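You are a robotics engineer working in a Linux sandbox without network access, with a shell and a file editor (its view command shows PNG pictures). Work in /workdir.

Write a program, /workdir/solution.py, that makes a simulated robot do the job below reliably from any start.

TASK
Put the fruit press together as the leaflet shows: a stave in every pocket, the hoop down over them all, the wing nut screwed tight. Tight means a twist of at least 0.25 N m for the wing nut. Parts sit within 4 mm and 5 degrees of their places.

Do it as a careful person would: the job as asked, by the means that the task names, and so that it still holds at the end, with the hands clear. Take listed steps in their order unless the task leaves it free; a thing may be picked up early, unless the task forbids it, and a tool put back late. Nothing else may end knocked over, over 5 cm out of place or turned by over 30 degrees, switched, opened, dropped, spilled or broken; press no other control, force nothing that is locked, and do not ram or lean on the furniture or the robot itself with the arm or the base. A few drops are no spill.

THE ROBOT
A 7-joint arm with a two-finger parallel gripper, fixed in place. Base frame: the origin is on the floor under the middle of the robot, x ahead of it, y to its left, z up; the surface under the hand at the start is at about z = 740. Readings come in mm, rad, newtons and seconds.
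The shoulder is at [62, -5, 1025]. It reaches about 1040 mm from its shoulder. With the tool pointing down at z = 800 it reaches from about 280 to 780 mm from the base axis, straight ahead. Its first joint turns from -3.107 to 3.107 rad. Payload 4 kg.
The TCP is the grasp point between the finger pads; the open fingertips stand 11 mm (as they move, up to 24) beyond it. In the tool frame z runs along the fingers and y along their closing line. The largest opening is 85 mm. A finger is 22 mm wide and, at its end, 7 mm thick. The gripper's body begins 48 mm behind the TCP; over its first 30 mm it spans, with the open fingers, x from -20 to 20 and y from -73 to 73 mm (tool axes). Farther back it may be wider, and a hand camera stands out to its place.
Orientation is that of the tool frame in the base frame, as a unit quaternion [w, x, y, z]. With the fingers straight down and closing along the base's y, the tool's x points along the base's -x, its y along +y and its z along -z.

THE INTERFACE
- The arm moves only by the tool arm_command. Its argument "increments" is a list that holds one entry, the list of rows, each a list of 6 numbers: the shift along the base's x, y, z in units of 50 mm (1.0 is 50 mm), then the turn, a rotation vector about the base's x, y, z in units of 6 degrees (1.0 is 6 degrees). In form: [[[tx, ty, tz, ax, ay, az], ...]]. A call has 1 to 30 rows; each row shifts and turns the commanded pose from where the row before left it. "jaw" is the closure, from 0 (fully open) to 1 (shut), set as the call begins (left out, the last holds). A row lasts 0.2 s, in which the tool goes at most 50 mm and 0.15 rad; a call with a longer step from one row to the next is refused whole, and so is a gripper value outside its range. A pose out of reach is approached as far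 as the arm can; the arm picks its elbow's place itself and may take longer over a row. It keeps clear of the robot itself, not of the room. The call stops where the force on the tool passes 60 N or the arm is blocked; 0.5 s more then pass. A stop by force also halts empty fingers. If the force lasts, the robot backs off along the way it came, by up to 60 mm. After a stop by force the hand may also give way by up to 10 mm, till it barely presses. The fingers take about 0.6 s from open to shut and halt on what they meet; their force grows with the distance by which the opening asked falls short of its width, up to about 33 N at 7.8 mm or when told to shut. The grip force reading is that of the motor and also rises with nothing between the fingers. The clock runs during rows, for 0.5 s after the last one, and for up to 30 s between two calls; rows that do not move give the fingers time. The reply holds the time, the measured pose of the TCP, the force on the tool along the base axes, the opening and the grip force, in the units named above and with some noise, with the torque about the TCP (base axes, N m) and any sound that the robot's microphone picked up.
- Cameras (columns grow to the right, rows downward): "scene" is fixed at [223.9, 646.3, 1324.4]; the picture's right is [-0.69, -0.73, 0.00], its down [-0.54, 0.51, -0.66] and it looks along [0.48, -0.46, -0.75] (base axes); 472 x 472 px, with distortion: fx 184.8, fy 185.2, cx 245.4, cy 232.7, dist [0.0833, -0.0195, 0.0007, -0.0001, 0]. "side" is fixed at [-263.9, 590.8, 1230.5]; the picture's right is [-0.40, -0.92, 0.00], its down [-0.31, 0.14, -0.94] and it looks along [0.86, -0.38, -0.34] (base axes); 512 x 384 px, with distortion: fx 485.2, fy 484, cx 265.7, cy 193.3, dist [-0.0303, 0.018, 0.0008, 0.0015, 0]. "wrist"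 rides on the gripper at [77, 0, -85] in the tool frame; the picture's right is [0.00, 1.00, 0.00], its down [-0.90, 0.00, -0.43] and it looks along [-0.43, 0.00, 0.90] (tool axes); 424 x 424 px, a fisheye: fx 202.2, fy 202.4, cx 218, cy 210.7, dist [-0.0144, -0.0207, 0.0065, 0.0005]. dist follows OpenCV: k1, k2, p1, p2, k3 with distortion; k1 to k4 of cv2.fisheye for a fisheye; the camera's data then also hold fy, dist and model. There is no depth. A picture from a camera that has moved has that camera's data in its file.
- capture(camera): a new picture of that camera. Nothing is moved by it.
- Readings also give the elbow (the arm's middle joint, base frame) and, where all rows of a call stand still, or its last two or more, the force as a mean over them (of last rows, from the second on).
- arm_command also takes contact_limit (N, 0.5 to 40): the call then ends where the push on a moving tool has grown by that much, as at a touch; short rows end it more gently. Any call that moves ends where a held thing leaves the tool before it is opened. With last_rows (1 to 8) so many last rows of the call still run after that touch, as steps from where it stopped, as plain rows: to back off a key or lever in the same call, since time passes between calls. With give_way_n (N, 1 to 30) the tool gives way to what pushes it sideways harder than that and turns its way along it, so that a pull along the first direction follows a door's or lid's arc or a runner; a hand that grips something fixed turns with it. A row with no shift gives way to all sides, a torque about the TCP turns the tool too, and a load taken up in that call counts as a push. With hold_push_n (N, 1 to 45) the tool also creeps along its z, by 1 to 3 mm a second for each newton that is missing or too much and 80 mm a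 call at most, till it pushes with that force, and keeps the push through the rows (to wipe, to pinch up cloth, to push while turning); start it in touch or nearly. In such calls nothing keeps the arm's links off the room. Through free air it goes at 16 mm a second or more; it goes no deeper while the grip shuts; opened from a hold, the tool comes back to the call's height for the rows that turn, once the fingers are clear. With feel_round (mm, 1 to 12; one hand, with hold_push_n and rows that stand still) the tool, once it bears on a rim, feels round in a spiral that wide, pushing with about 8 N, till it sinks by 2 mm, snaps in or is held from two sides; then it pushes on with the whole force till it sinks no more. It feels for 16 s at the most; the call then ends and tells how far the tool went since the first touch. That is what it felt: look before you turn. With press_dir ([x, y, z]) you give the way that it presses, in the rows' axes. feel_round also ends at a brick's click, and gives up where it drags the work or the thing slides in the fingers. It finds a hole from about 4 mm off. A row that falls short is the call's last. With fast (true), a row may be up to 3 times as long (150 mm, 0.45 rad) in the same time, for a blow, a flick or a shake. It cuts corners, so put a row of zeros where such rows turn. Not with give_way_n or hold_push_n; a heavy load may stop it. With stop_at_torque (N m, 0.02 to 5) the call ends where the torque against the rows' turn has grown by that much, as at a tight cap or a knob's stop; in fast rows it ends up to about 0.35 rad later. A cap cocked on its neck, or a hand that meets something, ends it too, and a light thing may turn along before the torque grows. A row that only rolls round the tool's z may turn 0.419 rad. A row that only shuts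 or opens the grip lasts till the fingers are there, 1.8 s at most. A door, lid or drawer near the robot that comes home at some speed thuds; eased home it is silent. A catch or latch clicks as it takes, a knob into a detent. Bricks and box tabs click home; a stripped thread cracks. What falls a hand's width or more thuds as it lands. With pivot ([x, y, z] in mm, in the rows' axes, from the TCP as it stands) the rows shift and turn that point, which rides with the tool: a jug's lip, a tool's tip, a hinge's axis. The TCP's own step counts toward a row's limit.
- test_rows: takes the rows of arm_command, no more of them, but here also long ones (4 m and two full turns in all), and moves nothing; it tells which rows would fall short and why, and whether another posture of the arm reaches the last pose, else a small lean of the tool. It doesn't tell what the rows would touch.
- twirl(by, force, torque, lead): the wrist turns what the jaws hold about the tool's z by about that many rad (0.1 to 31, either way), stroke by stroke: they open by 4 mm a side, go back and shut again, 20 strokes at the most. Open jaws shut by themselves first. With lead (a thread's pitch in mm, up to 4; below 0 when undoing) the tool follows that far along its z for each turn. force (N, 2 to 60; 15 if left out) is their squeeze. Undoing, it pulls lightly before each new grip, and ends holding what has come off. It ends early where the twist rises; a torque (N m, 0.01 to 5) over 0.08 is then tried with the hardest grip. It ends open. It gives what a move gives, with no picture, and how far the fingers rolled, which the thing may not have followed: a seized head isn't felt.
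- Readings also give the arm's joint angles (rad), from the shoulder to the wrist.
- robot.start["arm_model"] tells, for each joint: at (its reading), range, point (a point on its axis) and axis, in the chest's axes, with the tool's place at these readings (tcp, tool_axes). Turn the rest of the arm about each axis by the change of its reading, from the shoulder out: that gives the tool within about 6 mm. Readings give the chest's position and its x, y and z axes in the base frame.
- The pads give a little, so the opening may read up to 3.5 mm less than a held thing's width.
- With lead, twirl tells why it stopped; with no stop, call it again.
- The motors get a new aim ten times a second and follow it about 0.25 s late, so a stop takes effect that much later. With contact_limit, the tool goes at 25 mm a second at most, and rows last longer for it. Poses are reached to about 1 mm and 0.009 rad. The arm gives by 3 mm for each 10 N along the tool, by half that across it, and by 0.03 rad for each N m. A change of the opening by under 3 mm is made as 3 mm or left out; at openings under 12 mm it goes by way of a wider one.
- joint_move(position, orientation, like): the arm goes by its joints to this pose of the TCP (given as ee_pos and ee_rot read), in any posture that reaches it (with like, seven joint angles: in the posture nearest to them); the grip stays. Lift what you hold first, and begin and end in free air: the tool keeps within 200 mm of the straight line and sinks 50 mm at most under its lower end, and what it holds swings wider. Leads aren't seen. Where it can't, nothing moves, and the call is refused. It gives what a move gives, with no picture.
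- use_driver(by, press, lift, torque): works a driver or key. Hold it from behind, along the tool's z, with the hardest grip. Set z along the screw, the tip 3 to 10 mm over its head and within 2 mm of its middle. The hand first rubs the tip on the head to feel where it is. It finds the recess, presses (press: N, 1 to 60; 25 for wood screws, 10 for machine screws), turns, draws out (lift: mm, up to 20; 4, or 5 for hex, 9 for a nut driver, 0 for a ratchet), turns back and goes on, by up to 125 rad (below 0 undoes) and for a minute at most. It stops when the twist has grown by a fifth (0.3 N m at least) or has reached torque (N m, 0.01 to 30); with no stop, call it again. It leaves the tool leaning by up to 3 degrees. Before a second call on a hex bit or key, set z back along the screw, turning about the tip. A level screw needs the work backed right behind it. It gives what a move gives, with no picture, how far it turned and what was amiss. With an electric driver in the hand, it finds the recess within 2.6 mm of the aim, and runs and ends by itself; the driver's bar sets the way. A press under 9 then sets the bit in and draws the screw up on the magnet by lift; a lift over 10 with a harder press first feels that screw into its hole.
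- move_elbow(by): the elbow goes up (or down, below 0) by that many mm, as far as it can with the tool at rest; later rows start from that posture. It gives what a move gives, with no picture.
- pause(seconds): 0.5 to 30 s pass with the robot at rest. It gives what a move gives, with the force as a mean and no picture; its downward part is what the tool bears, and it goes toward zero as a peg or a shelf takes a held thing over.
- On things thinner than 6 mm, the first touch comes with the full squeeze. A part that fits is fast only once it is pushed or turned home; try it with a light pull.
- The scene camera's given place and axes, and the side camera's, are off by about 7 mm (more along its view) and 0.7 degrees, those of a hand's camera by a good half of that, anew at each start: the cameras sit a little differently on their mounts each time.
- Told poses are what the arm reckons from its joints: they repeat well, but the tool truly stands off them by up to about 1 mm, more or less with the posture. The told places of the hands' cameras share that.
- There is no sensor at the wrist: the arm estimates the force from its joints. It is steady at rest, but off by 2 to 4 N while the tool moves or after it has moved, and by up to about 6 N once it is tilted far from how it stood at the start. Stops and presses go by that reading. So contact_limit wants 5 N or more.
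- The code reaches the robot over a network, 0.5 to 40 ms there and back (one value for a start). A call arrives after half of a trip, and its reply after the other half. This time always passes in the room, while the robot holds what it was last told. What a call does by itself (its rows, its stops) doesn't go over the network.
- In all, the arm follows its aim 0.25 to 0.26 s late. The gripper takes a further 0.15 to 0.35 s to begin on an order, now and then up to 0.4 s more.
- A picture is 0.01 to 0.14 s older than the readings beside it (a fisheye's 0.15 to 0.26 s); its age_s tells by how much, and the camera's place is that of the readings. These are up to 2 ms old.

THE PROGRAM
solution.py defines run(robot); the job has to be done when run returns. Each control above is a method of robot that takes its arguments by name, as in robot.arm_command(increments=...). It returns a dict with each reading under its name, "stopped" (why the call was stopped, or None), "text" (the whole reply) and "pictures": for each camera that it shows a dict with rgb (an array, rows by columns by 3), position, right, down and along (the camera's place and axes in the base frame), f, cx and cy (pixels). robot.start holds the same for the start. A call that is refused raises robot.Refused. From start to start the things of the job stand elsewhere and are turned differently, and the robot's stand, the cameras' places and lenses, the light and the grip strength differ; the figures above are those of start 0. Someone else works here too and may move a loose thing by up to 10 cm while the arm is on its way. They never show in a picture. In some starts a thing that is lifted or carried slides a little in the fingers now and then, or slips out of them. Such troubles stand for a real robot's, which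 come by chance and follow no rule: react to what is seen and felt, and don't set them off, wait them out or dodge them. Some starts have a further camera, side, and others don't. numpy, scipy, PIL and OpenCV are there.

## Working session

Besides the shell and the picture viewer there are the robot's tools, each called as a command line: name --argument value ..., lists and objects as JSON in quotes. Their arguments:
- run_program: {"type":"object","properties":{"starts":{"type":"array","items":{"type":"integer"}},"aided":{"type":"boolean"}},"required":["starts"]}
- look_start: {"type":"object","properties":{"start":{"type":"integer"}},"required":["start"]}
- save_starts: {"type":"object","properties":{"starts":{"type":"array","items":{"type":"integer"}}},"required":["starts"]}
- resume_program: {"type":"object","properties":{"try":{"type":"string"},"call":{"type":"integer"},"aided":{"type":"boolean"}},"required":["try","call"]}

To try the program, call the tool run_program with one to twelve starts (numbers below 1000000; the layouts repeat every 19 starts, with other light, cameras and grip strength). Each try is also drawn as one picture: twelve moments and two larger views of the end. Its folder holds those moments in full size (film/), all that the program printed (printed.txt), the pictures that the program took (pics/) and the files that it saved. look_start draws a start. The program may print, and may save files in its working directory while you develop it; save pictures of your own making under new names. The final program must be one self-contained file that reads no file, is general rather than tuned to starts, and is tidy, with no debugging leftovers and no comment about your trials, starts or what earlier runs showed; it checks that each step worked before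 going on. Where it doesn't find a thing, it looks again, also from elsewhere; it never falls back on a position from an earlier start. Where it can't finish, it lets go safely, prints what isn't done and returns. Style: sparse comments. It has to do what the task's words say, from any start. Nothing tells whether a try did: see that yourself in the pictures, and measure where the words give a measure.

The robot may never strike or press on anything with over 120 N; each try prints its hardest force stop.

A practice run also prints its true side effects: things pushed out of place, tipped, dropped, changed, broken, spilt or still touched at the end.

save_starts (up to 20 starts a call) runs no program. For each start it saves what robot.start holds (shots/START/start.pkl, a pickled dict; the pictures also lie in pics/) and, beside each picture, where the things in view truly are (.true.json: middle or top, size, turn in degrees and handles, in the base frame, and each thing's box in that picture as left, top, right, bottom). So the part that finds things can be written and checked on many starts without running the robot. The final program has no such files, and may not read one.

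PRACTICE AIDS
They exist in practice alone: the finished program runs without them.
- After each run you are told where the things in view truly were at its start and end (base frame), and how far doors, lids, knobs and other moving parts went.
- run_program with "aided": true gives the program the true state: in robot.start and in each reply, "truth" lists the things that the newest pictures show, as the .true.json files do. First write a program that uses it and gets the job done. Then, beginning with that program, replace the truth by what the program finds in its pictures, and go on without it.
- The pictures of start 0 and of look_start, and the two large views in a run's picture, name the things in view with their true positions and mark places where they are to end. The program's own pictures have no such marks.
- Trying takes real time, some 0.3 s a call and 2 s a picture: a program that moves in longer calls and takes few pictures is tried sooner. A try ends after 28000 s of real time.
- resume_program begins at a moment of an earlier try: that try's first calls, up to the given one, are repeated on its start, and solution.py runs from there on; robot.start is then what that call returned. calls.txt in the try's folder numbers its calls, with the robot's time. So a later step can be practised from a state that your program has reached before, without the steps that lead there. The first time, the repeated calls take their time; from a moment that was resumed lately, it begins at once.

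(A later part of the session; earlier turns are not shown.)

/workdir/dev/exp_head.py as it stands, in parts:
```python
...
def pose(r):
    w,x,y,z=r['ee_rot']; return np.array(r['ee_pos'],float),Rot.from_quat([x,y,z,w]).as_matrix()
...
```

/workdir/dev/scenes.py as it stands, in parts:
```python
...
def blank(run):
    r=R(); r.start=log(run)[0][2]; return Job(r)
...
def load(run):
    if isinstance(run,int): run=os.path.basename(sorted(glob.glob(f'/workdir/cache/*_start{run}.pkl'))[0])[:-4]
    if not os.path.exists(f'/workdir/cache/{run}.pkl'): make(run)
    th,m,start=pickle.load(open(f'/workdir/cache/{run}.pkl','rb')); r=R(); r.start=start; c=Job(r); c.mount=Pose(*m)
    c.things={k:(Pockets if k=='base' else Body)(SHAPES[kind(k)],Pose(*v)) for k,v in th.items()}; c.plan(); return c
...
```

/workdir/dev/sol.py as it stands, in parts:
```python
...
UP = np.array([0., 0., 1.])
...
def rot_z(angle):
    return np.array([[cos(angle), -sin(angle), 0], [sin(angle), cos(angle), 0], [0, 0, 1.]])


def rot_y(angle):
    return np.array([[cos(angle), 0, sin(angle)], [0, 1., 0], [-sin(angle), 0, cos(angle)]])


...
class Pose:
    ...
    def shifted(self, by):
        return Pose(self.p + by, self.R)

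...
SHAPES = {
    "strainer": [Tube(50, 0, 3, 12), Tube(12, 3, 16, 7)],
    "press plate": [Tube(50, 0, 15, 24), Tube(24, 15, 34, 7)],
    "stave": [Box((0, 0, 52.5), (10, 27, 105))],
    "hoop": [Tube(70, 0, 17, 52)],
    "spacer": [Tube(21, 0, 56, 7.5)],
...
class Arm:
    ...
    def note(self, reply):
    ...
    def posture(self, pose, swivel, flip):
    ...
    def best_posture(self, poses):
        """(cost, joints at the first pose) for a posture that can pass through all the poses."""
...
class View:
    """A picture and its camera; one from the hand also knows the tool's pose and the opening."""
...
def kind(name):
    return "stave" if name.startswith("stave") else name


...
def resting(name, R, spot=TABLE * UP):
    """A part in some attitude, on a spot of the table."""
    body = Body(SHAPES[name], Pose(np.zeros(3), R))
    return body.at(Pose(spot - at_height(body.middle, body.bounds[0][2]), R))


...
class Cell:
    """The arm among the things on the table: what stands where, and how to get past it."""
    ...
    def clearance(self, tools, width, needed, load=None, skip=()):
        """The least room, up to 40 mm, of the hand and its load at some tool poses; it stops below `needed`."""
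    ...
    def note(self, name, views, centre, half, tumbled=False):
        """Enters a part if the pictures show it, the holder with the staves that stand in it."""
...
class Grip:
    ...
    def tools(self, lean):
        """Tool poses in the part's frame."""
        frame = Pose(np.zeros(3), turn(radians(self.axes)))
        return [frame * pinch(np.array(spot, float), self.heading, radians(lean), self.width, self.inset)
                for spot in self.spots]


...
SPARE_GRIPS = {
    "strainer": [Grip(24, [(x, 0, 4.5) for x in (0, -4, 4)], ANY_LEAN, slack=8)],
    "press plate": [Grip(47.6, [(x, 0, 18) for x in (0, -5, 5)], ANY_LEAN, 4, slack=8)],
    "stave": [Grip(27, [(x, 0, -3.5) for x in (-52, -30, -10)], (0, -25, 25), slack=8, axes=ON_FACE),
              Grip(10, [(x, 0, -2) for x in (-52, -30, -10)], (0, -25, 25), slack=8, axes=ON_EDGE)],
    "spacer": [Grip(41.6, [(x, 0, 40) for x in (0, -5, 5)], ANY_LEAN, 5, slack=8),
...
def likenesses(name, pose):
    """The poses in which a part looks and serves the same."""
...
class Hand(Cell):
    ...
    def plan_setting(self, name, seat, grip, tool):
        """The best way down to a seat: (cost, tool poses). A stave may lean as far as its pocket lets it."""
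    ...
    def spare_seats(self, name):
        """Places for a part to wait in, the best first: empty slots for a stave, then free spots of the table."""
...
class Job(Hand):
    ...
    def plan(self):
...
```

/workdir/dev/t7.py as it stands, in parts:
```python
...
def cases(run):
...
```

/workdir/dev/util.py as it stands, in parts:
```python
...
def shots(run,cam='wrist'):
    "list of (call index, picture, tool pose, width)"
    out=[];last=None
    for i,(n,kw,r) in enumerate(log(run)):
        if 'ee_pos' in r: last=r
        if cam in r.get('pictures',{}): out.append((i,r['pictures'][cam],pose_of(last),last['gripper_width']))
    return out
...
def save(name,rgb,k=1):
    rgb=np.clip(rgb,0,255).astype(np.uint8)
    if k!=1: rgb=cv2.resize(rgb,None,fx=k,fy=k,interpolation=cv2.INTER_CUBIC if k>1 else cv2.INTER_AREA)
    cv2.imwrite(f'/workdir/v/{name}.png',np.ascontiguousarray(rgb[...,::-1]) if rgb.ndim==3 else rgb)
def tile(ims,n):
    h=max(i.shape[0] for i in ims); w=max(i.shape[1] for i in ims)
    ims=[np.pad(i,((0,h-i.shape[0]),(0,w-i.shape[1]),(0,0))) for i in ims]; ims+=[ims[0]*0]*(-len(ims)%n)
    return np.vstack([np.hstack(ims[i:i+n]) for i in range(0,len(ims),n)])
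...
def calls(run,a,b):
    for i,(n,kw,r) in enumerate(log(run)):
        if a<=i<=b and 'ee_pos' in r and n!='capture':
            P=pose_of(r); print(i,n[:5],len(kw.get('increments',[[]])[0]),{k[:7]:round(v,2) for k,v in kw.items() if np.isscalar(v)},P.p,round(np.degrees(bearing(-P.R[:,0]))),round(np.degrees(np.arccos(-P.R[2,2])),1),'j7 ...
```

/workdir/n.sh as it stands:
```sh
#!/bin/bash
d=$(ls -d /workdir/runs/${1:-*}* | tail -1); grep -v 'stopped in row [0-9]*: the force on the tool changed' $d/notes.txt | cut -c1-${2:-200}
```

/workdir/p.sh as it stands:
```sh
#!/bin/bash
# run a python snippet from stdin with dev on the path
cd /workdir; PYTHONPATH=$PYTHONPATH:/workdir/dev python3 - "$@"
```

run_program --starts '[109,104,106,114,126,130,135,139]' --aided true

```text
start 109: the program ran to its end; ended at 792 s after 361 calls; force stops 0; side effects: none; picture: runs/022_start109/film.png
truly, at the start (base frame, mm): oak stave middle [212.0, 635.0, 800.0], turned -36.0 degrees; oak stave middle [248.0, 609.0, 800.0], turned -36.0 degrees; oak stave middle [283.0, 583.0, 800.0], turned -36.0 degrees; oak stave middle [319.0, 557.0, 800.0], turned -36.0 degrees; oak stave middle [354.0, 531.0, 800.0], turned -36.0 degrees; oak stave middle [248.0, 683.0, 800.0], turned -36.0 degrees; oak stave middle [283.0, 657.0, 800.0], turned -36.0 degrees; oak stave middle [319.0, 631.0, 800.0], turned -36.0 degrees; oak stave middle [354.0, 605.0, 800.0], turned -36.0 degrees; oak stave middle [390.0, 579.0, 800.0], turned -36.0 degrees; strainer disc middle [437.0, 107.0, 748.0], turned -36.0 degrees; press plate middle [373.0, 256.0, 757.0], turned 168.0 degrees; spacer block middle [697.0, 181.0, 768.0], turned -123.0 degrees; thrust washer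 middle [567.0, 173.0, 745.0], turned -144.0 degrees; top hoop middle [557.0, -22.0, 748.0], turned -175.0 degrees; wing nut middle [248.0, 366.0, 753.0], turned -27.0 degrees
truly, at the end (base frame, mm): oak stave middle [466.0, 341.0, 823.0], turned -135.0 degrees; oak stave middle [367.0, 391.0, 823.0], turned -99.0 degrees; oak stave middle [433.0, 325.0, 823.0], turned -171.0 degrees; oak stave middle [372.0, 355.0, 823.0], turned -63.0 degrees; oak stave middle [398.0, 330.0, 823.0], turned -27.0 degrees; oak stave middle [450.0, 433.0, 823.0], turned -27.0 degrees; oak stave middle [476.0, 409.0, 823.0], turned -63.0 degrees; oak stave middle [415.0, 439.0, 823.0], turned 9.0 degrees; oak stave middle [481.0, 373.0, 823.0], turned -99.0 degrees; oak stave middle [384.0, 423.0, 823.0], turned -135.0 degrees; strainer disc middle [424.0, 382.0, 800.0], turned -75.0 degrees; press plate middle [425.0, 382.0, 825.0], turned -171.0 degrees; spacer block middle [697.0, 181.0, 768.0], turned -123.0 degrees; thrust washer middle [567.0, 173.0, 745.0], turned -144.0 degrees; top hoop middle [531.0, 101.0, 754.0], turned -179.0 degrees; wing nut middle [248.0, 366.0, 753.0], turned -27.0 degrees
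hoop: injected slip
Stopped: no way to take the hoop. Not done: hoop, spacer, washer, wing nut, tightening.
calls 361 real 862 s cpu 163 s

start 104: the program ran to its end; ended at 884 s after 444 calls; force stops 0; side effects: none; picture: runs/022_start104/film.png
truly, at the start (base frame, mm): oak stave middle [678.0, 224.0, 800.0], turned -104.0 degrees; oak stave middle [667.0, 181.0, 800.0], turned -104.0 degrees; oak stave middle [656.0, 138.0, 800.0], turned -104.0 degrees; oak stave middle [645.0, 96.0, 800.0], turned -104.0 degrees; oak stave middle [634.0, 53.0, 800.0], turned -104.0 degrees; oak stave middle [736.0, 209.0, 800.0], turned -104.0 degrees; oak stave middle [725.0, 166.0, 800.0], turned -104.0 degrees; oak stave middle [714.0, 124.0, 800.0], turned -104.0 degrees; oak stave middle [703.0, 81.0, 800.0], turned -104.0 degrees; oak stave middle [693.0, 38.0, 800.0], turned -104.0 degrees; strainer disc middle [522.0, -325.0, 748.0], turned -10.0 degrees; press plate middle [631.0, -559.0, 757.0], turned -146.0 degrees; spacer block middle [574.0, -95.0, 768.0], turned 40.0 degrees; thrust washer middle [656.0, -294.0, 745.0], turned -177.0 degrees; top hoop middle [809.0, -463.0, 748.0], turned 95.0 degrees; wing nut middle [478.0, -164.0, 753.0], turned -101.0 degrees
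truly, at the end (base frame, mm): oak stave middle [704.0, -133.0, 823.0], turned -36.0 degrees; oak stave middle [670.0, -122.0, 823.0], turned 180.0 degrees; oak stave middle [636.0, -133.0, 823.0], turned -144.0 degrees; oak stave middle [615.0, -198.0, 823.0], turned -72.0 degrees; oak stave middle [615.0, -162.0, 823.0], turned -108.0 degrees; oak stave middle [725.0, -198.0, 823.0], turned -108.0 degrees; oak stave middle [725.0, -162.0, 823.0], turned -72.0 degrees; oak stave middle [703.0, -227.0, 823.0], turned -144.0 degrees; oak stave middle [670.0, -238.0, 823.0], turned 0.0 degrees; oak stave middle [636.0, -227.0, 822.0], turned 144.0 degrees; strainer disc middle [669.0, -181.0, 800.0], turned -8.0 degrees; press plate middle [670.0, -181.0, 825.0], turned -97.0 degrees; spacer block middle [644.0, -163.0, 869.0], turned 48.0 degrees; thrust washer middle [656.0, -294.0, 745.0], turned -177.0 degrees; top hoop middle [669.0, -181.0, 870.0], turned 88.0 degrees; wing nut middle [478.0, -164.0, 753.0], turned -101.0 degrees
stave in pocket 3: the fingers met something
hoop: injected slip
spacer: injected slip
Stopped: the spacer is not to be found. Not done: spacer, washer, wing nut, tightening.
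calls 444 real 931 s cpu 133 s

start 106: the program ran to its end; ended at 1278 s after 612 calls; force stops 0; side effects: none; picture: runs/022_start106/film.png
truly, at the start (base frame, mm): oak stave middle [395.0, 525.0, 800.0], turned -51.0 degrees; oak stave middle [422.0, 490.0, 800.0], turned -51.0 degrees; oak stave middle [450.0, 456.0, 800.0], turned -51.0 degrees; oak stave middle [478.0, 422.0, 800.0], turned -51.0 degrees; oak stave middle [506.0, 388.0, 800.0], turned -51.0 degrees; oak stave middle [441.0, 562.0, 800.0], turned -51.0 degrees; oak stave middle [469.0, 528.0, 800.0], turned -51.0 degrees; oak stave middle [497.0, 494.0, 800.0], turned -51.0 degrees; oak stave middle [525.0, 460.0, 800.0], turned -51.0 degrees; oak stave middle [552.0, 426.0, 800.0], turned -51.0 degrees; strainer disc middle [359.0, 185.0, 748.0], turned -61.0 degrees; press plate middle [654.0, 82.0, 757.0], turned 106.0 degrees; spacer block middle [723.0, 177.0, 768.0], turned -32.0 degrees; thrust washer middle [737.0, -87.0, 745.0], turned -74.0 degrees; top hoop middle [876.0, 9.0, 748.0], turned 161.0 degrees; wing nut middle [386.0, 383.0, 753.0], turned 148.0 degrees
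truly, at the end (base frame, mm): oak stave middle [575.0, 184.0, 823.0], turned 9.0 degrees; oak stave middle [525.0, 282.0, 823.0], turned -135.0 degrees; oak stave middle [539.0, 189.0, 823.0], turned -27.0 degrees; oak stave middle [508.0, 250.0, 823.0], turned -99.0 degrees; oak stave middle [514.0, 214.0, 823.0], turned -63.0 degrees; oak stave middle [617.0, 267.0, 823.0], turned -63.0 degrees; oak stave middle [623.0, 232.0, 823.0], turned -99.0 degrees; oak stave middle [592.0, 293.0, 823.0], turned -28.0 degrees; oak stave middle [607.0, 200.0, 823.0], turned 45.0 degrees; oak stave middle [557.0, 297.0, 823.0], turned -171.0 degrees; strainer disc middle [565.0, 241.0, 800.0], turned 15.0 degrees; press plate middle [565.0, 240.0, 825.0], turned 115.0 degrees; spacer block middle [565.0, 241.0, 870.0], turned -70.0 degrees; thrust washer middle [565.0, 241.0, 903.0], turned -25.0 degrees; top hoop middle [565.0, 240.0, 870.0], turned -105.0 degrees; wing nut middle [566.0, 241.0, 921.0], turned 90.0 degrees
strainer: injected slip
spacer: injected slip
washer: injected slip
wing nut: injected slip
The press is put together and the wing nut is tight.
calls 612 real 1260 s cpu 139 s

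start 114: the program ran to its end; ended at 315 s after 101 calls; force stops 0; side effects: fp strainer on the floor; picture: runs/022_start114/film.png
truly, at the start (base frame, mm): oak stave middle [274.0, 397.0, 800.0], turned -37.0 degrees; oak stave middle [309.0, 370.0, 800.0], turned -37.0 degrees; oak stave middle [344.0, 344.0, 800.0], turned -37.0 degrees; oak stave middle [379.0, 318.0, 800.0], turned -37.0 degrees; oak stave middle [415.0, 291.0, 800.0], turned -37.0 degrees; oak stave middle [309.0, 445.0, 800.0], turned -37.0 degrees; oak stave middle [345.0, 418.0, 800.0], turned -37.0 degrees; oak stave middle [380.0, 392.0, 800.0], turned -37.0 degrees; oak stave middle [415.0, 366.0, 800.0], turned -37.0 degrees; oak stave middle [450.0, 339.0, 800.0], turned -37.0 degrees; strainer disc middle [464.0, 144.0, 748.0], turned 41.0 degrees; press plate middle [756.0, 0.0, 757.0], turned -144.0 degrees; spacer block middle [887.0, 217.0, 768.0], turned -61.0 degrees; thrust washer middle [575.0, 11.0, 745.0], turned 153.0 degrees; top hoop middle [979.0, 59.0, 748.0], turned -15.0 degrees; wing nut middle [675.0, 127.0, 753.0], turned -147.0 degrees
truly, at the end (base frame, mm): oak stave middle [274.0, 397.0, 800.0], turned -37.0 degrees; oak stave middle [309.0, 370.0, 800.0], turned -37.0 degrees; oak stave middle [344.0, 344.0, 800.0], turned -37.0 degrees; oak stave middle [379.0, 318.0, 800.0], turned -37.0 degrees; oak stave middle [415.0, 291.0, 800.0], turned -37.0 degrees; oak stave middle [309.0, 445.0, 800.0], turned -37.0 degrees; oak stave middle [345.0, 418.0, 800.0], turned -37.0 degrees; oak stave middle [380.0, 392.0, 800.0], turned -37.0 degrees; oak stave middle [415.0, 366.0, 800.0], turned -37.0 degrees; oak stave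 middle [450.0, 339.0, 800.0], turned -37.0 degrees; strainer disc middle [719.0, -492.0, 8.0], turned 54.0 degrees; press plate middle [756.0, 0.0, 757.0], turned -144.0 degrees; spacer block middle [887.0, 217.0, 768.0], turned -61.0 degrees; thrust washer middle [575.0, 11.0, 745.0], turned 153.0 degrees; top hoop middle [979.0, 59.0, 748.0], turned -15.0 degrees; wing nut middle [675.0, 127.0, 753.0], turned -147.0 degrees
strainer: injected slip
Stopped: the strainer is not to be found. Not done: strainer, press plate, stave in pocket 5, stave in pocket 4, stave in pocket 6, stave in pocket 3, stave in pocket 7, stave in pocket 2, stave in pocket 8, stave in pocket 1, stave in pocket 9, stave in pocket 10, hoop, spacer, washer, wing nut, tightening.
calls 101 real 454 s cpu 138 s

start 126: the program ran to its end; ended at 876 s after 449 calls; force stops 0; side effects: none; picture: runs/022_start126/film.png
truly, at the start (base frame, mm): oak stave middle [297.0, 528.0, 800.0], turned -31.0 degrees; oak stave middle [335.0, 505.0, 800.0], turned -31.0 degrees; oak stave middle [372.0, 482.0, 800.0], turned -31.0 degrees; oak stave middle [410.0, 459.0, 800.0], turned -31.0 degrees; oak stave middle [447.0, 436.0, 800.0], turned -31.0 degrees; oak stave middle [328.0, 579.0, 800.0], turned -31.0 degrees; oak stave middle [366.0, 556.0, 800.0], turned -31.0 degrees; oak stave middle [403.0, 533.0, 800.0], turned -31.0 degrees; oak stave middle [441.0, 511.0, 800.0], turned -31.0 degrees; oak stave middle [479.0, 488.0, 800.0], turned -31.0 degrees; strainer disc middle [580.0, 153.0, 748.0], turned 147.0 degrees; press plate middle [714.0, 21.0, 757.0], turned -116.0 degrees; spacer block middle [504.0, 53.0, 768.0], turned 116.0 degrees; thrust washer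 middle [448.0, 291.0, 745.0], turned -1.0 degrees; top hoop middle [904.0, 118.0, 748.0], turned -24.0 degrees; wing nut middle [303.0, 344.0, 753.0], turned 81.0 degrees
truly, at the end (base frame, mm): 
press plate: the press plate is not in the fingers
hoop: injected slip
washer: injected slip
wing nut: injected slip
Stopped: no way to take the wing nut. Not done: wing nut, tightening.
calls 449 real 895 s cpu 107 s

start 130: the program ran to its end; ended at 1116 s after 561 calls; force stops 0; side effects: none; picture: runs/022_start130/film.png
truly, at the start (base frame, mm): oak stave middle [252.0, 474.0, 800.0], turned -50.0 degrees; oak stave middle [281.0, 440.0, 800.0], turned -50.0 degrees; oak stave middle [309.0, 407.0, 800.0], turned -50.0 degrees; oak stave middle [337.0, 373.0, 800.0], turned -50.0 degrees; oak stave middle [366.0, 339.0, 800.0], turned -50.0 degrees; oak stave middle [298.0, 512.0, 800.0], turned -50.0 degrees; oak stave middle [326.0, 479.0, 800.0], turned -50.0 degrees; oak stave middle [355.0, 445.0, 800.0], turned -50.0 degrees; oak stave middle [383.0, 411.0, 800.0], turned -50.0 degrees; oak stave middle [411.0, 378.0, 800.0], turned -50.0 degrees; strainer disc middle [446.0, 164.0, 748.0], turned 98.0 degrees; press plate middle [614.0, -76.0, 757.0], turned -60.0 degrees; spacer block middle [475.0, 432.0, 768.0], turned -16.0 degrees; thrust washer middle [631.0, 217.0, 745.0], turned -38.0 degrees; top hoop middle [784.0, 18.0, 748.0], turned -12.0 degrees; wing nut middle [306.0, 295.0, 753.0], turned 146.0 degrees
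truly, at the end (base frame, mm): 
press plate: the press plate is not where it was
hoop: injected slip
washer: injected slip
washer: the fingers met something
wing nut: injected slip
wing nut: the fingers met something
Stopped: no way to take the wing nut. Not done: wing nut, tightening.
calls 561 real 1115 s cpu 179 s

start 135: the program ran to its end; ended at 928 s after 488 calls; force stops 0; side effects: none; picture: runs/022_start135/film.png
truly, at the start (base frame, mm): oak stave middle [181.0, 512.0, 800.0], turned -65.0 degrees; oak stave middle [200.0, 472.0, 800.0], turned -65.0 degrees; oak stave middle [218.0, 433.0, 800.0], turned -65.0 degrees; oak stave middle [237.0, 393.0, 800.0], turned -65.0 degrees; oak stave middle [256.0, 353.0, 800.0], turned -65.0 degrees; oak stave middle [235.0, 538.0, 800.0], turned -65.0 degrees; oak stave middle [254.0, 498.0, 800.0], turned -65.0 degrees; oak stave middle [273.0, 458.0, 800.0], turned -65.0 degrees; oak stave middle [291.0, 418.0, 800.0], turned -65.0 degrees; oak stave middle [310.0, 379.0, 800.0], turned -65.0 degrees; strainer disc middle [522.0, 156.0, 748.0], turned -155.0 degrees; press plate middle [654.0, -94.0, 757.0], turned 18.0 degrees; spacer block middle [363.0, 280.0, 768.0], turned 106.0 degrees; thrust washer middle [646.0, 319.0, 745.0], turned -29.0 degrees; top hoop middle [822.0, 40.0, 748.0], turned 119.0 degrees; wing nut middle [345.0, 598.0, 753.0], turned 66.0 degrees
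truly, at the end (base frame, mm): oak stave middle [552.0, 302.0, 823.0], turned -99.0 degrees; oak stave middle [536.0, 271.0, 823.0], turned -135.0 degrees; oak stave middle [504.0, 254.0, 823.0], turned -171.0 degrees; oak stave middle [469.0, 260.0, 823.0], turned -27.0 degrees; oak stave middle [444.0, 285.0, 823.0], turned -63.0 degrees; oak stave middle [547.0, 337.0, 823.0], turned -63.0 degrees; oak stave middle [521.0, 362.0, 823.0], turned -27.0 degrees; oak stave middle [486.0, 369.0, 823.0], turned -171.0 degrees; oak stave middle [454.0, 352.0, 823.0], turned -135.0 degrees; oak stave middle [438.0, 320.0, 823.0], turned -99.0 degrees; strainer disc middle [496.0, 311.0, 800.0], turned -151.0 degrees; press plate middle [496.0, 311.0, 825.0], turned 63.0 degrees; spacer block middle [495.0, 311.0, 870.0], turned 116.0 degrees; thrust washer middle [495.0, 312.0, 903.0], turned 9.0 degrees; top hoop middle [494.0, 311.0, 870.0], turned 175.0 degrees; wing nut middle [369.0, 385.0, 753.0], turned -130.0 degrees
hoop: injected slip
hoop: the hoop did not come up
washer: injected slip
washer: the washer did not come up
wing nut: injected slip
Stopped: no way to take the wing nut. Not done: wing nut, tightening.
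calls 488 real 959 s cpu 121 s

start 139: the program ran to its end; ended at 1277 s after 643 calls; force stops 0; side effects: none; picture: runs/022_start139/film.png
truly, at the start (base frame, mm): oak stave middle [328.0, 487.0, 800.0], turned -24.0 degrees; oak stave middle [368.0, 468.0, 800.0], turned -24.0 degrees; oak stave middle [408.0, 450.0, 800.0], turned -24.0 degrees; oak stave middle [448.0, 432.0, 800.0], turned -24.0 degrees; oak stave middle [488.0, 414.0, 800.0], turned -24.0 degrees; oak stave middle [353.0, 541.0, 800.0], turned -24.0 degrees; oak stave middle [393.0, 523.0, 800.0], turned -24.0 degrees; oak stave middle [433.0, 505.0, 800.0], turned -24.0 degrees; oak stave middle [473.0, 487.0, 800.0], turned -24.0 degrees; oak stave middle [513.0, 468.0, 800.0], turned -24.0 degrees; strainer disc middle [655.0, 92.0, 748.0], turned 134.0 degrees; press plate middle [771.0, -30.0, 757.0], turned 23.0 degrees; spacer block middle [713.0, 197.0, 768.0], turned -11.0 degrees; thrust washer middle [497.0, 291.0, 745.0], turned -154.0 degrees; top hoop middle [883.0, 116.0, 748.0], turned 3.0 degrees; wing nut middle [320.0, 355.0, 753.0], turned 169.0 degrees
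truly, at the end (base frame, mm): oak stave middle [585.0, 285.0, 823.0], turned -63.0 degrees; oak stave middle [610.0, 260.0, 823.0], turned -27.0 degrees; oak stave middle [579.0, 321.0, 823.0], turned -98.0 degrees; oak stave middle [645.0, 254.0, 823.0], turned 9.0 degrees; oak stave middle [595.0, 352.0, 823.0], turned -135.0 degrees; oak stave middle [677.0, 270.0, 823.0], turned 45.0 degrees; oak stave middle [627.0, 369.0, 823.0], turned -171.0 degrees; oak stave middle [693.0, 302.0, 823.0], turned 81.0 degrees; oak stave middle [662.0, 363.0, 823.0], turned -27.0 degrees; oak stave middle [688.0, 338.0, 823.0], turned -63.0 degrees; strainer disc middle [636.0, 311.0, 800.0], turned 130.0 degrees; press plate middle [636.0, 311.0, 825.0], turned 56.0 degrees; spacer block middle [636.0, 312.0, 870.0], turned 174.0 degrees; thrust washer middle [636.0, 312.0, 903.0], turned 177.0 degrees; top hoop middle [636.0, 311.0, 870.0], turned 15.0 degrees; wing nut middle [636.0, 311.0, 921.0], turned 30.0 degrees
hoop: injected slip
spacer: injected slip
washer: injected slip
wing nut: injected slip
The press is put together and the wing nut is tight.
calls 643 real 1310 s cpu 106 s
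```

```bash
cd /workdir; cp solution.py bak/sol_022.py; cat > r.sh <<'E'
#!/bin/bash
# recovery-relevant notes of a run, from the first trouble on
./n.sh $1 ${2:-230} | grep -v -e ' cand ' -e 'colours' -e ' colour ' -e seated -e 'sits stave' -e socket -e 'stave in slot .* seen' -e 'lifted' -e 'stroke' -e ' nip ' -e 'in hand' | sed -n '/DROPPED\|TROUBLE/,$p' | sed 's/array//g; s/\.,/,/g; s/  */ /g'
E
chmod +x r.sh; for s in 109 104 126 130 135; do echo == $s; ./r.sh 022_start$s 250 | tail -14; done
```

```text
== 109
[347] DROPPED hoop [503.74 127.72 970.94] 113 16
[347] TROUBLE hoop injected slip
[349] truth [('top hoop', [531.0, 101.0, 754.0], 4, -179.0)] tcp [564.7 127.7 999.9]
[360] tumbled hoop [(([531, 102, 754.]), 177, 0.74), (([531, 102, 754.]), 177, 0.73), (([531, 102, 754.]), 177, 0.73), (([531, 102, 754.]), 177, 0.74)]
[360] noted hoop [531.06 101.65 753.85] 177 TRUE(tool) [ 0.2 -0.51 -0.39] tilt 4
[360] FAILED no way to take the hoop
== 104
[365] hoop centre [-0.47 -0.58 0. ] 0.69 TRUE(tool) [ 0.53 0.83 -0.84] tilt 0
[368] sits hoop 1 [ 0.59 0.16 -0.07] 0.4 0.75 TRUE(tool) [ 0.23 0.61 -1.09] tilt 0
[373] spacer seen [-0.39 -0.11 0. ] 0.73 grip 41.6 15.0 TRUE(tool) [0.36 0.33 0.1 ] tilt 0
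[382] ['heard: thud']
[382] DROPPED spacer [ 656.44 -168.32 946.1 ] 85 10
[382] TROUBLE spacer injected slip
[384] truth [('strainer disc', [669.0, -181.0, 800.0], 0, -8.0), ('press plate', [670.0, -181.0, 825.0], 0, -97.0), ('spacer block', [644.0, -163.0, 869.0], 11, 48.0), ('top hoop', [669.0, -181.0, 870.0], 0, 88.0)] tcp [ 656.2 -167.7 1000.4]
[395] sits spacer 3 [ 0.2 -0.82 1.6 ] 0.3 0.2 TRUE(tool) [-28.7 -10.65 -7.75] tilt 11
[404] tumbled spacer [(([ 580, -185, 776.]), 100, 0.39), (([ 580, -187, 774.]), 101, 0.35), (([ 575, -187, 760.]), 83, 0.39), (([ 582, -183, 761.]), 100, 0.34)]
[416] tumbled spacer [(([ 577, -188, 761.]), 70, 0.5), (([ 581, -182, 755.]), 100, 0.26), (([ 576, -187, 756.]), 77, 0.36), (([ 577, -186, 755.]), 81, 0.31)]
[425] tumbled spacer [(([ 579, -180, 750.]), 85, 0.32), (([ 582, -177, 766.]), 91, 0.31), (([ 579, -179, 758.]), 83, 0.32), (([ 579, -183, 752.]), 83, 0.4)]
[434] tumbled spacer []
[443] tumbled spacer []
[443] FAILED the spacer is not to be found
== 126
[400] ['heard: thud']
[400] DROPPED washer [566.27 310.64 972.67] 82 19
[400] TROUBLE washer injected slip
[402] truth [] tcp [ 562.1 310.7 1000.1]
[413] sits washer 3 [ 1.09 0.66 -0.89] 0.1 0.52 
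[417] wing nut seen [-1.24 1.46 0. ] 0.72 grip 30 0.0 
[426] ['heard: thud']
[426] DROPPED wing nut [456.22 324.34 971. ] 113 15
[426] TROUBLE wing nut injected slip
[428] truth [] tcp [456.1 324.1 999.2]
[439] sits wing nut 3 [ 0.29 0.74 -0.08] 0.3 0.37 
[448] tumbled wing nut [(([434, 301, 753.]), 179, 0.79), (([434, 301, 753.]), 179, 0.79), (([434, 301, 753.]), 179, 0.79), (([434, 301, 753.]), 179, 0.78)]
[448] noted wing nut [433.89 301.41 753. ] 180 
[448] FAILED no way to take the wing nut
== 130
[505] truth [('wing nut', [309.0, 315.0, 755.0], 90, 110.0)] tcp [307.3 294.9 961. ]
[516] tumbled wing nut [(([313, 317, 753.]), 88, 0.78), (([313, 317, 753.]), 88, 0.78), (([313, 317, 753.]), 88, 0.78), (([313, 317, 753.]), 89, 0.74)]
[516] noted wing nut [313.28 316.99 753.12] 88 TRUE(tool) [-0.18 1.31 -1.55] tilt 90
[516] wing nut aside to wing nut [551.14 43.32 746.97] 30
[520] wing nut seen [-1.22 -0.36 0. ] 0.74 grip 30 90.0 TRUE(tool) [ 1.02 -0.12 -1.98] tilt 90
[522] TROUBLE wing nut the fingers met something
[524] truth [('wing nut', [309.0, 315.0, 755.0], 90, 110.0)] tcp [295.9 302.9 782.7]
[534] tumbled wing nut [(([313, 317, 753.]), 86, 0.79), (([313, 317, 753.]), 87, 0.79), (([313, 317, 754.]), 90, 0.77), (([313, 317, 753.]), 87, 0.79)]
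[534] noted wing nut [313.48 317.41 752.42] 86 TRUE(tool) [-0.5 1.93 -1.88] tilt 90
[534] wing nut aside to wing nut [551.14 43.32 746.97] 30
[538] wing nut seen [-1.58 -0.95 0. ] 0.66 grip 30 90.0 TRUE(tool) [ 1.28 -0.35 -2.46] tilt 90
[560] tumbled wing nut [(([529, 70, 753.]), 177, 0.73), (([529, 71, 753.]), 177, 0.73), (([529, 70, 753.]), 177, 0.73), (([529, 70, 753.]), 177, 0.73)]
[560] noted wing nut [529.55 70.52 753. ] 180 
[560] FAILED no way to take the wing nut
== 135
[416] TROUBLE washer the washer did not come up
[418] truth [('thrust washer', [644.0, 308.0, 745.0], 0, -12.0)] tcp [642.5 308.3 815.5]
[430] tumbled washer [(([644, 309, 745.]), 179, 0.84), (([644, 308, 745.]), 178, 0.84), (([644, 308, 745.]), 177, 0.84), (([644, 308, 745.]), 178, 0.84)]
[430] noted washer [644.25 308.54 745. ] 0 TRUE(tool) [-0.19 0.45 -0.23] tilt 0
[434] washer seen [-0.51 -0.34 0. ] 0.73 grip 31.4 0.0 TRUE(tool) [ 0.32 0.36 -0. ] tilt 0
[452] sits washer 1 [-0.67 -0.08 -0.61] 0.0 0.79 TRUE(tool) [ 0.47 0.01 -0.88] tilt 0
[456] wing nut seen [-0.65 0.16 0. ] 0.76 grip 30 0.0 TRUE(tool) [-0.07 0.34 -0. ] tilt 0
[465] DROPPED wing nut [495.25 311.96 972.2 ] 287 27
[465] TROUBLE wing nut injected slip
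[467] truth [('strainer disc', [496.0, 311.0, 800.0], 0, -151.0), ('press plate', [496.0, 311.0, 825.0], 0, 63.0), ('spacer block', [495.0, 311.0, 870.0], 0, 116.0), ('thrust washer', [495.0, 312.0, 903.0], 0, 9.0), ('top hoop', [494.0, 311.0, 870
[478] sits wing nut 3 [0.25 0.53 0.78] 0.1 0.42 TRUE(tool) [ 2.77 -213.18 87.88] tilt 180
[487] tumbled wing nut [(([369, 386, 752.]), 179, 0.78), (([369, 386, 752.]), 179, 0.78), (([369, 386, 752.]), 179, 0.78), (([369, 386, 752.]), 179, 0.78)]
[487] noted wing nut [369.47 385.91 753. ] 180 TRUE(tool) [-0.67 0.74 0.22] tilt 180
[487] FAILED no way to take the wing nut
```

```bash
cd /workdir; cat > dev/t10.py <<'E'
from util import *
import sol,scenes,sys,time
def case(run,k=-1):
    name,centre,idx,th,m=pickle.load(open(f'/workdir/runs/{run}/cases.pkl','rb'))[k]
    c=scenes.blank(run); c.mount=Pose(*m); c.things={k:(Pockets if k=='base' else Body)(SHAPES[kind(k)],Pose(*v)) for k,v in th.items()}; c.plan()
    S={i:(p,t,w) for i,p,t,w in shots(run)}; V=[View(*S[i],c.mount) for i in idx]; Cell.truly=lambda *a:''
    return c,name,centre,V
E
./p.sh <<'E'
from t10 import *
c,name,centre,V=case('022_start130'); c.note(name,V,centre,300,True); b=c.things[name]; print(b.middle,np.degrees(b.pose.tilt))
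seats=c.spare_seats(name); print(len(seats))
g=SPARE_GRIPS[name][0]
for lean in g.leans:
    tool=g.tools(lean)[0]
    for same in likenesses(name,b.pose):
        end=same*tool; P=[end.shifted(by) for by in (50*UP,0*UP)]
        print(lean,end.p,round(end.R[2,2],2),'post',round(c.arm.best_posture(P)[0],1),'clear',round(c.clearance(P,42,-99,skip=[name]),1))
    print([(round(np.degrees(s.pose.tilt)),round(c.plan_setting(name,s,g,tool)[0],1),round(c.clearance([s.pose*tool],36,-99,skip=[name])),round(np.degrees(np.arccos(-(s.pose*tool).R[2,2])))) for s in seats[::3]])
E
```

```text
[529.55  70.52 753.  ] 180.0
21
45 [516.14  66.4  769.59] -0.71 post inf clear 14.0
45 [542.96  74.63 769.59] -0.71 post inf clear 14.0
[(0, inf, -282, 135), (55, inf, -333, 170), (55, inf, 0, 80), (68, inf, -316, 157), (68, np.float64(0.7), 29, 67), (30, inf, -246, 128), (30, inf, -246, 128)]
-45 [542.96  74.63 769.59] -0.71 post inf clear 14.0
-45 [516.14  66.4  769.59] -0.71 post inf clear 14.0
[(0, inf, -282, 135), (55, inf, -43, 80), (55, inf, -333, 170), (68, inf, -11, 67), (68, inf, -316, 157), (30, inf, -246, 128), (30, inf, -246, 128)]
-58 [548.03  76.18 766.92] -0.53 post inf clear 13.7
-58 [511.07  64.85 766.92] -0.53 post inf clear 13.7
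[(0, inf, -226, 122), (55, inf, -14, 67), (55, inf, -335, 177), (68, np.float64(0.4), 21, 54), (68, inf, -331, 170), (30, inf, -196, 117), (30, inf, -196, 117)]
```

```bash
cd /workdir; ./p.sh <<'E'
from t10 import *
c,name,centre,V=case('022_start130'); b=resting(name,rot_z(radians(17))@rot_y(pi),np.array([529.5,70.5,740])); print(c.arm.limits.T)
g=SPARE_GRIPS[name][0]
for lean in g.leans:
    tool=g.tools(lean)[0]
    for same in likenesses(name,b.pose):
        end=same*tool
        print(lean,end.R[:,2],[c.arm.posture(end,sw,f)[3:] for sw,f in ((0,1),(.6,1),(.6,-1))])
E
```

```text
[[-3.05 -2.2  -3.05  0.03 -3.05 -2.04 -3.05]
 [ 3.05  2.2   3.05  2.53  3.05  2.04  3.05]]
45 [ 0.68  0.21 -0.71] [array([ 2.51, -2.91,  1.02,  0.08]), array([2.51, 2.93, 1.02, 0.79]), array([ 2.51, -0.21, -1.02, -2.36])]
45 [-0.68 -0.21 -0.71] [array([0.56, 0.08, 1.98, 0.1 ]), array([ 0.56,  0.56,  2.04, -0.1 ]), array([ 0.56, -2.58, -2.04,  3.05])]
-45 [-0.68 -0.21 -0.71] [array([ 0.56,  0.08,  1.98, -3.04]), array([0.56, 0.56, 2.04, 3.05]), array([ 0.56, -2.58, -2.04, -0.1 ])]
-45 [ 0.68  0.21 -0.71] [array([ 2.51, -2.91,  1.02, -3.06]), array([ 2.51,  2.93,  1.02, -2.36]), array([ 2.51, -0.21, -1.02,  0.79])]Traceback (most recent call last):
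  File "<stdin>", line 8, in <module>
TypeError: 'NoneType' object is not subscriptable
```

```bash
cd /workdir; ./n.sh 022_start130 200 | grep '^\[5[345]' | grep -v -e cand -e colour; ./p.sh <<'E'
from util import *
calls('022_start130',536,551)
S={i:(p,t,w) for i,p,t,w in shots('022_start130')}
print([i for i in S if i>515])
save('a',tile([S[i][0]['rgb'] for i in S if i in (520,524,538,543,544,554)],3))
E
```

```text
[534]    tumbled wing nut [(array([313., 317., 753.]), 86, 0.79), (array([313., 317., 753.]), 87, 0.79), (array([313., 317., 754.]), 90, 0.77), (array([313., 317., 753.]), 87, 0.79)]
[534]   noted wing nut [313.48 317.41 752.42] 86 TRUE(tool) [-0.5   1.93 -1.88] tilt 90
[534] wing nut aside to wing nut [551.14  43.32 746.97] 30
[538] wing nut seen [-1.58 -0.95  0.  ] 0.66 grip 30 90.0 TRUE(tool) [ 1.28 -0.35 -2.46] tilt 90
[544]    lifted TRUE(tool) [ 0.87 -0.68 -2.21] tilt 90
[549] wing nut seated [  2.76 -12.33  14.25] [-0.5 -2.4 -2.1]
536 joint 0 {} [296.4 292.9 823.2] -160 13.6 j7 0.07 [-0.5 -1.5  0.6] [ 0.26 -0.23  0.24] 38.4 
537 arm_c 3 {} [296.4 293.1 823.1] -160 13.5 j7 0.07 [-0.5 -1.4  0.6] [ 0.26 -0.22  0.23] 38.4 
539 arm_c 1 {} [294.8 292.3 823. ] -161 13.5 j7 0.06 [-0.2 -0.8  0.2] [ 0.21 -0.08  0.22] 38.4 
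540 arm_c 13 {'contact': 9} [293.3 305.5 768.9] -161 13.5 j7 0.12 [ 0.3 -0.8  0.9] [0.33 0.12 0.04] 38.4 
541 arm_c 2 {'jaw': 1.0} [293.3 305.8 769.1] -161 13.5 j7 0.12 [ 0.6 -1.   1.1] [0.34 0.1  0.05] 29.6 
542 arm_c 2 {} [293.5 306.  770.5] -161 13.5 j7 0.12 [ 0.7 -0.8 -1.9] [0.21 0.18 0.03] 29.6 
543 arm_c 2 {} [292.8 305.3 820.1] -161 13.5 j7 0.07 [ 1.1 -1.6 -0.6] [0.26 0.17 0.26] 29.6 
545 arm_c 5 {} [293.2 305.1 960.1] -161 13.5 j7 -0.24 [ 1.1 -0.5 -1.8] [0.34 0.11 0.2 ] 29.6 
546 joint 0 {} [561.2  14.5 959.7] -63 59.4 j7 2.24 [-0.2 -0.3 -2.1] [0.17 0.21 0.24] 29.6 
547 arm_c 8 {'contact': 14} [560.3  15.4 782.7] -66 60.1 j7 2.4 [-0.1 -2.3 -0.7] [ 0.15 -0.17  0.18] 29.6 
548 arm_c 2 {'contact': 10} [560.3  15.6 776.1] -66 60.1 j7 2.41 [ 0.3 -2.2 -1.7] [ 0.27 -0.06  0.24] 29.6 
549 arm_c 6 {'contact': 7} [560.8  15.5 767.9] -66 60.1 j7 2.41 [-0.5 -2.4 -2.1] [ 0.27 -0.19  0.17] 29.6 
550 arm_c 2 {'jaw': 0.56} [560.8  15.4 768.1] -66 60.0 j7 2.41 [-1.4 -2.5 -0.1] [ 0.27 -0.26  0.05] 38.0 
551 arm_c 5 {} [560.3  15.  812.7] -66 60.1 j7 2.39 [-1.1 -2.7  0.7] [ 0.41 -0.12 -0.01] 38.0 
[516, 520, 524, 528, 531, 534, 538, 544, 554, 557, 560]
```

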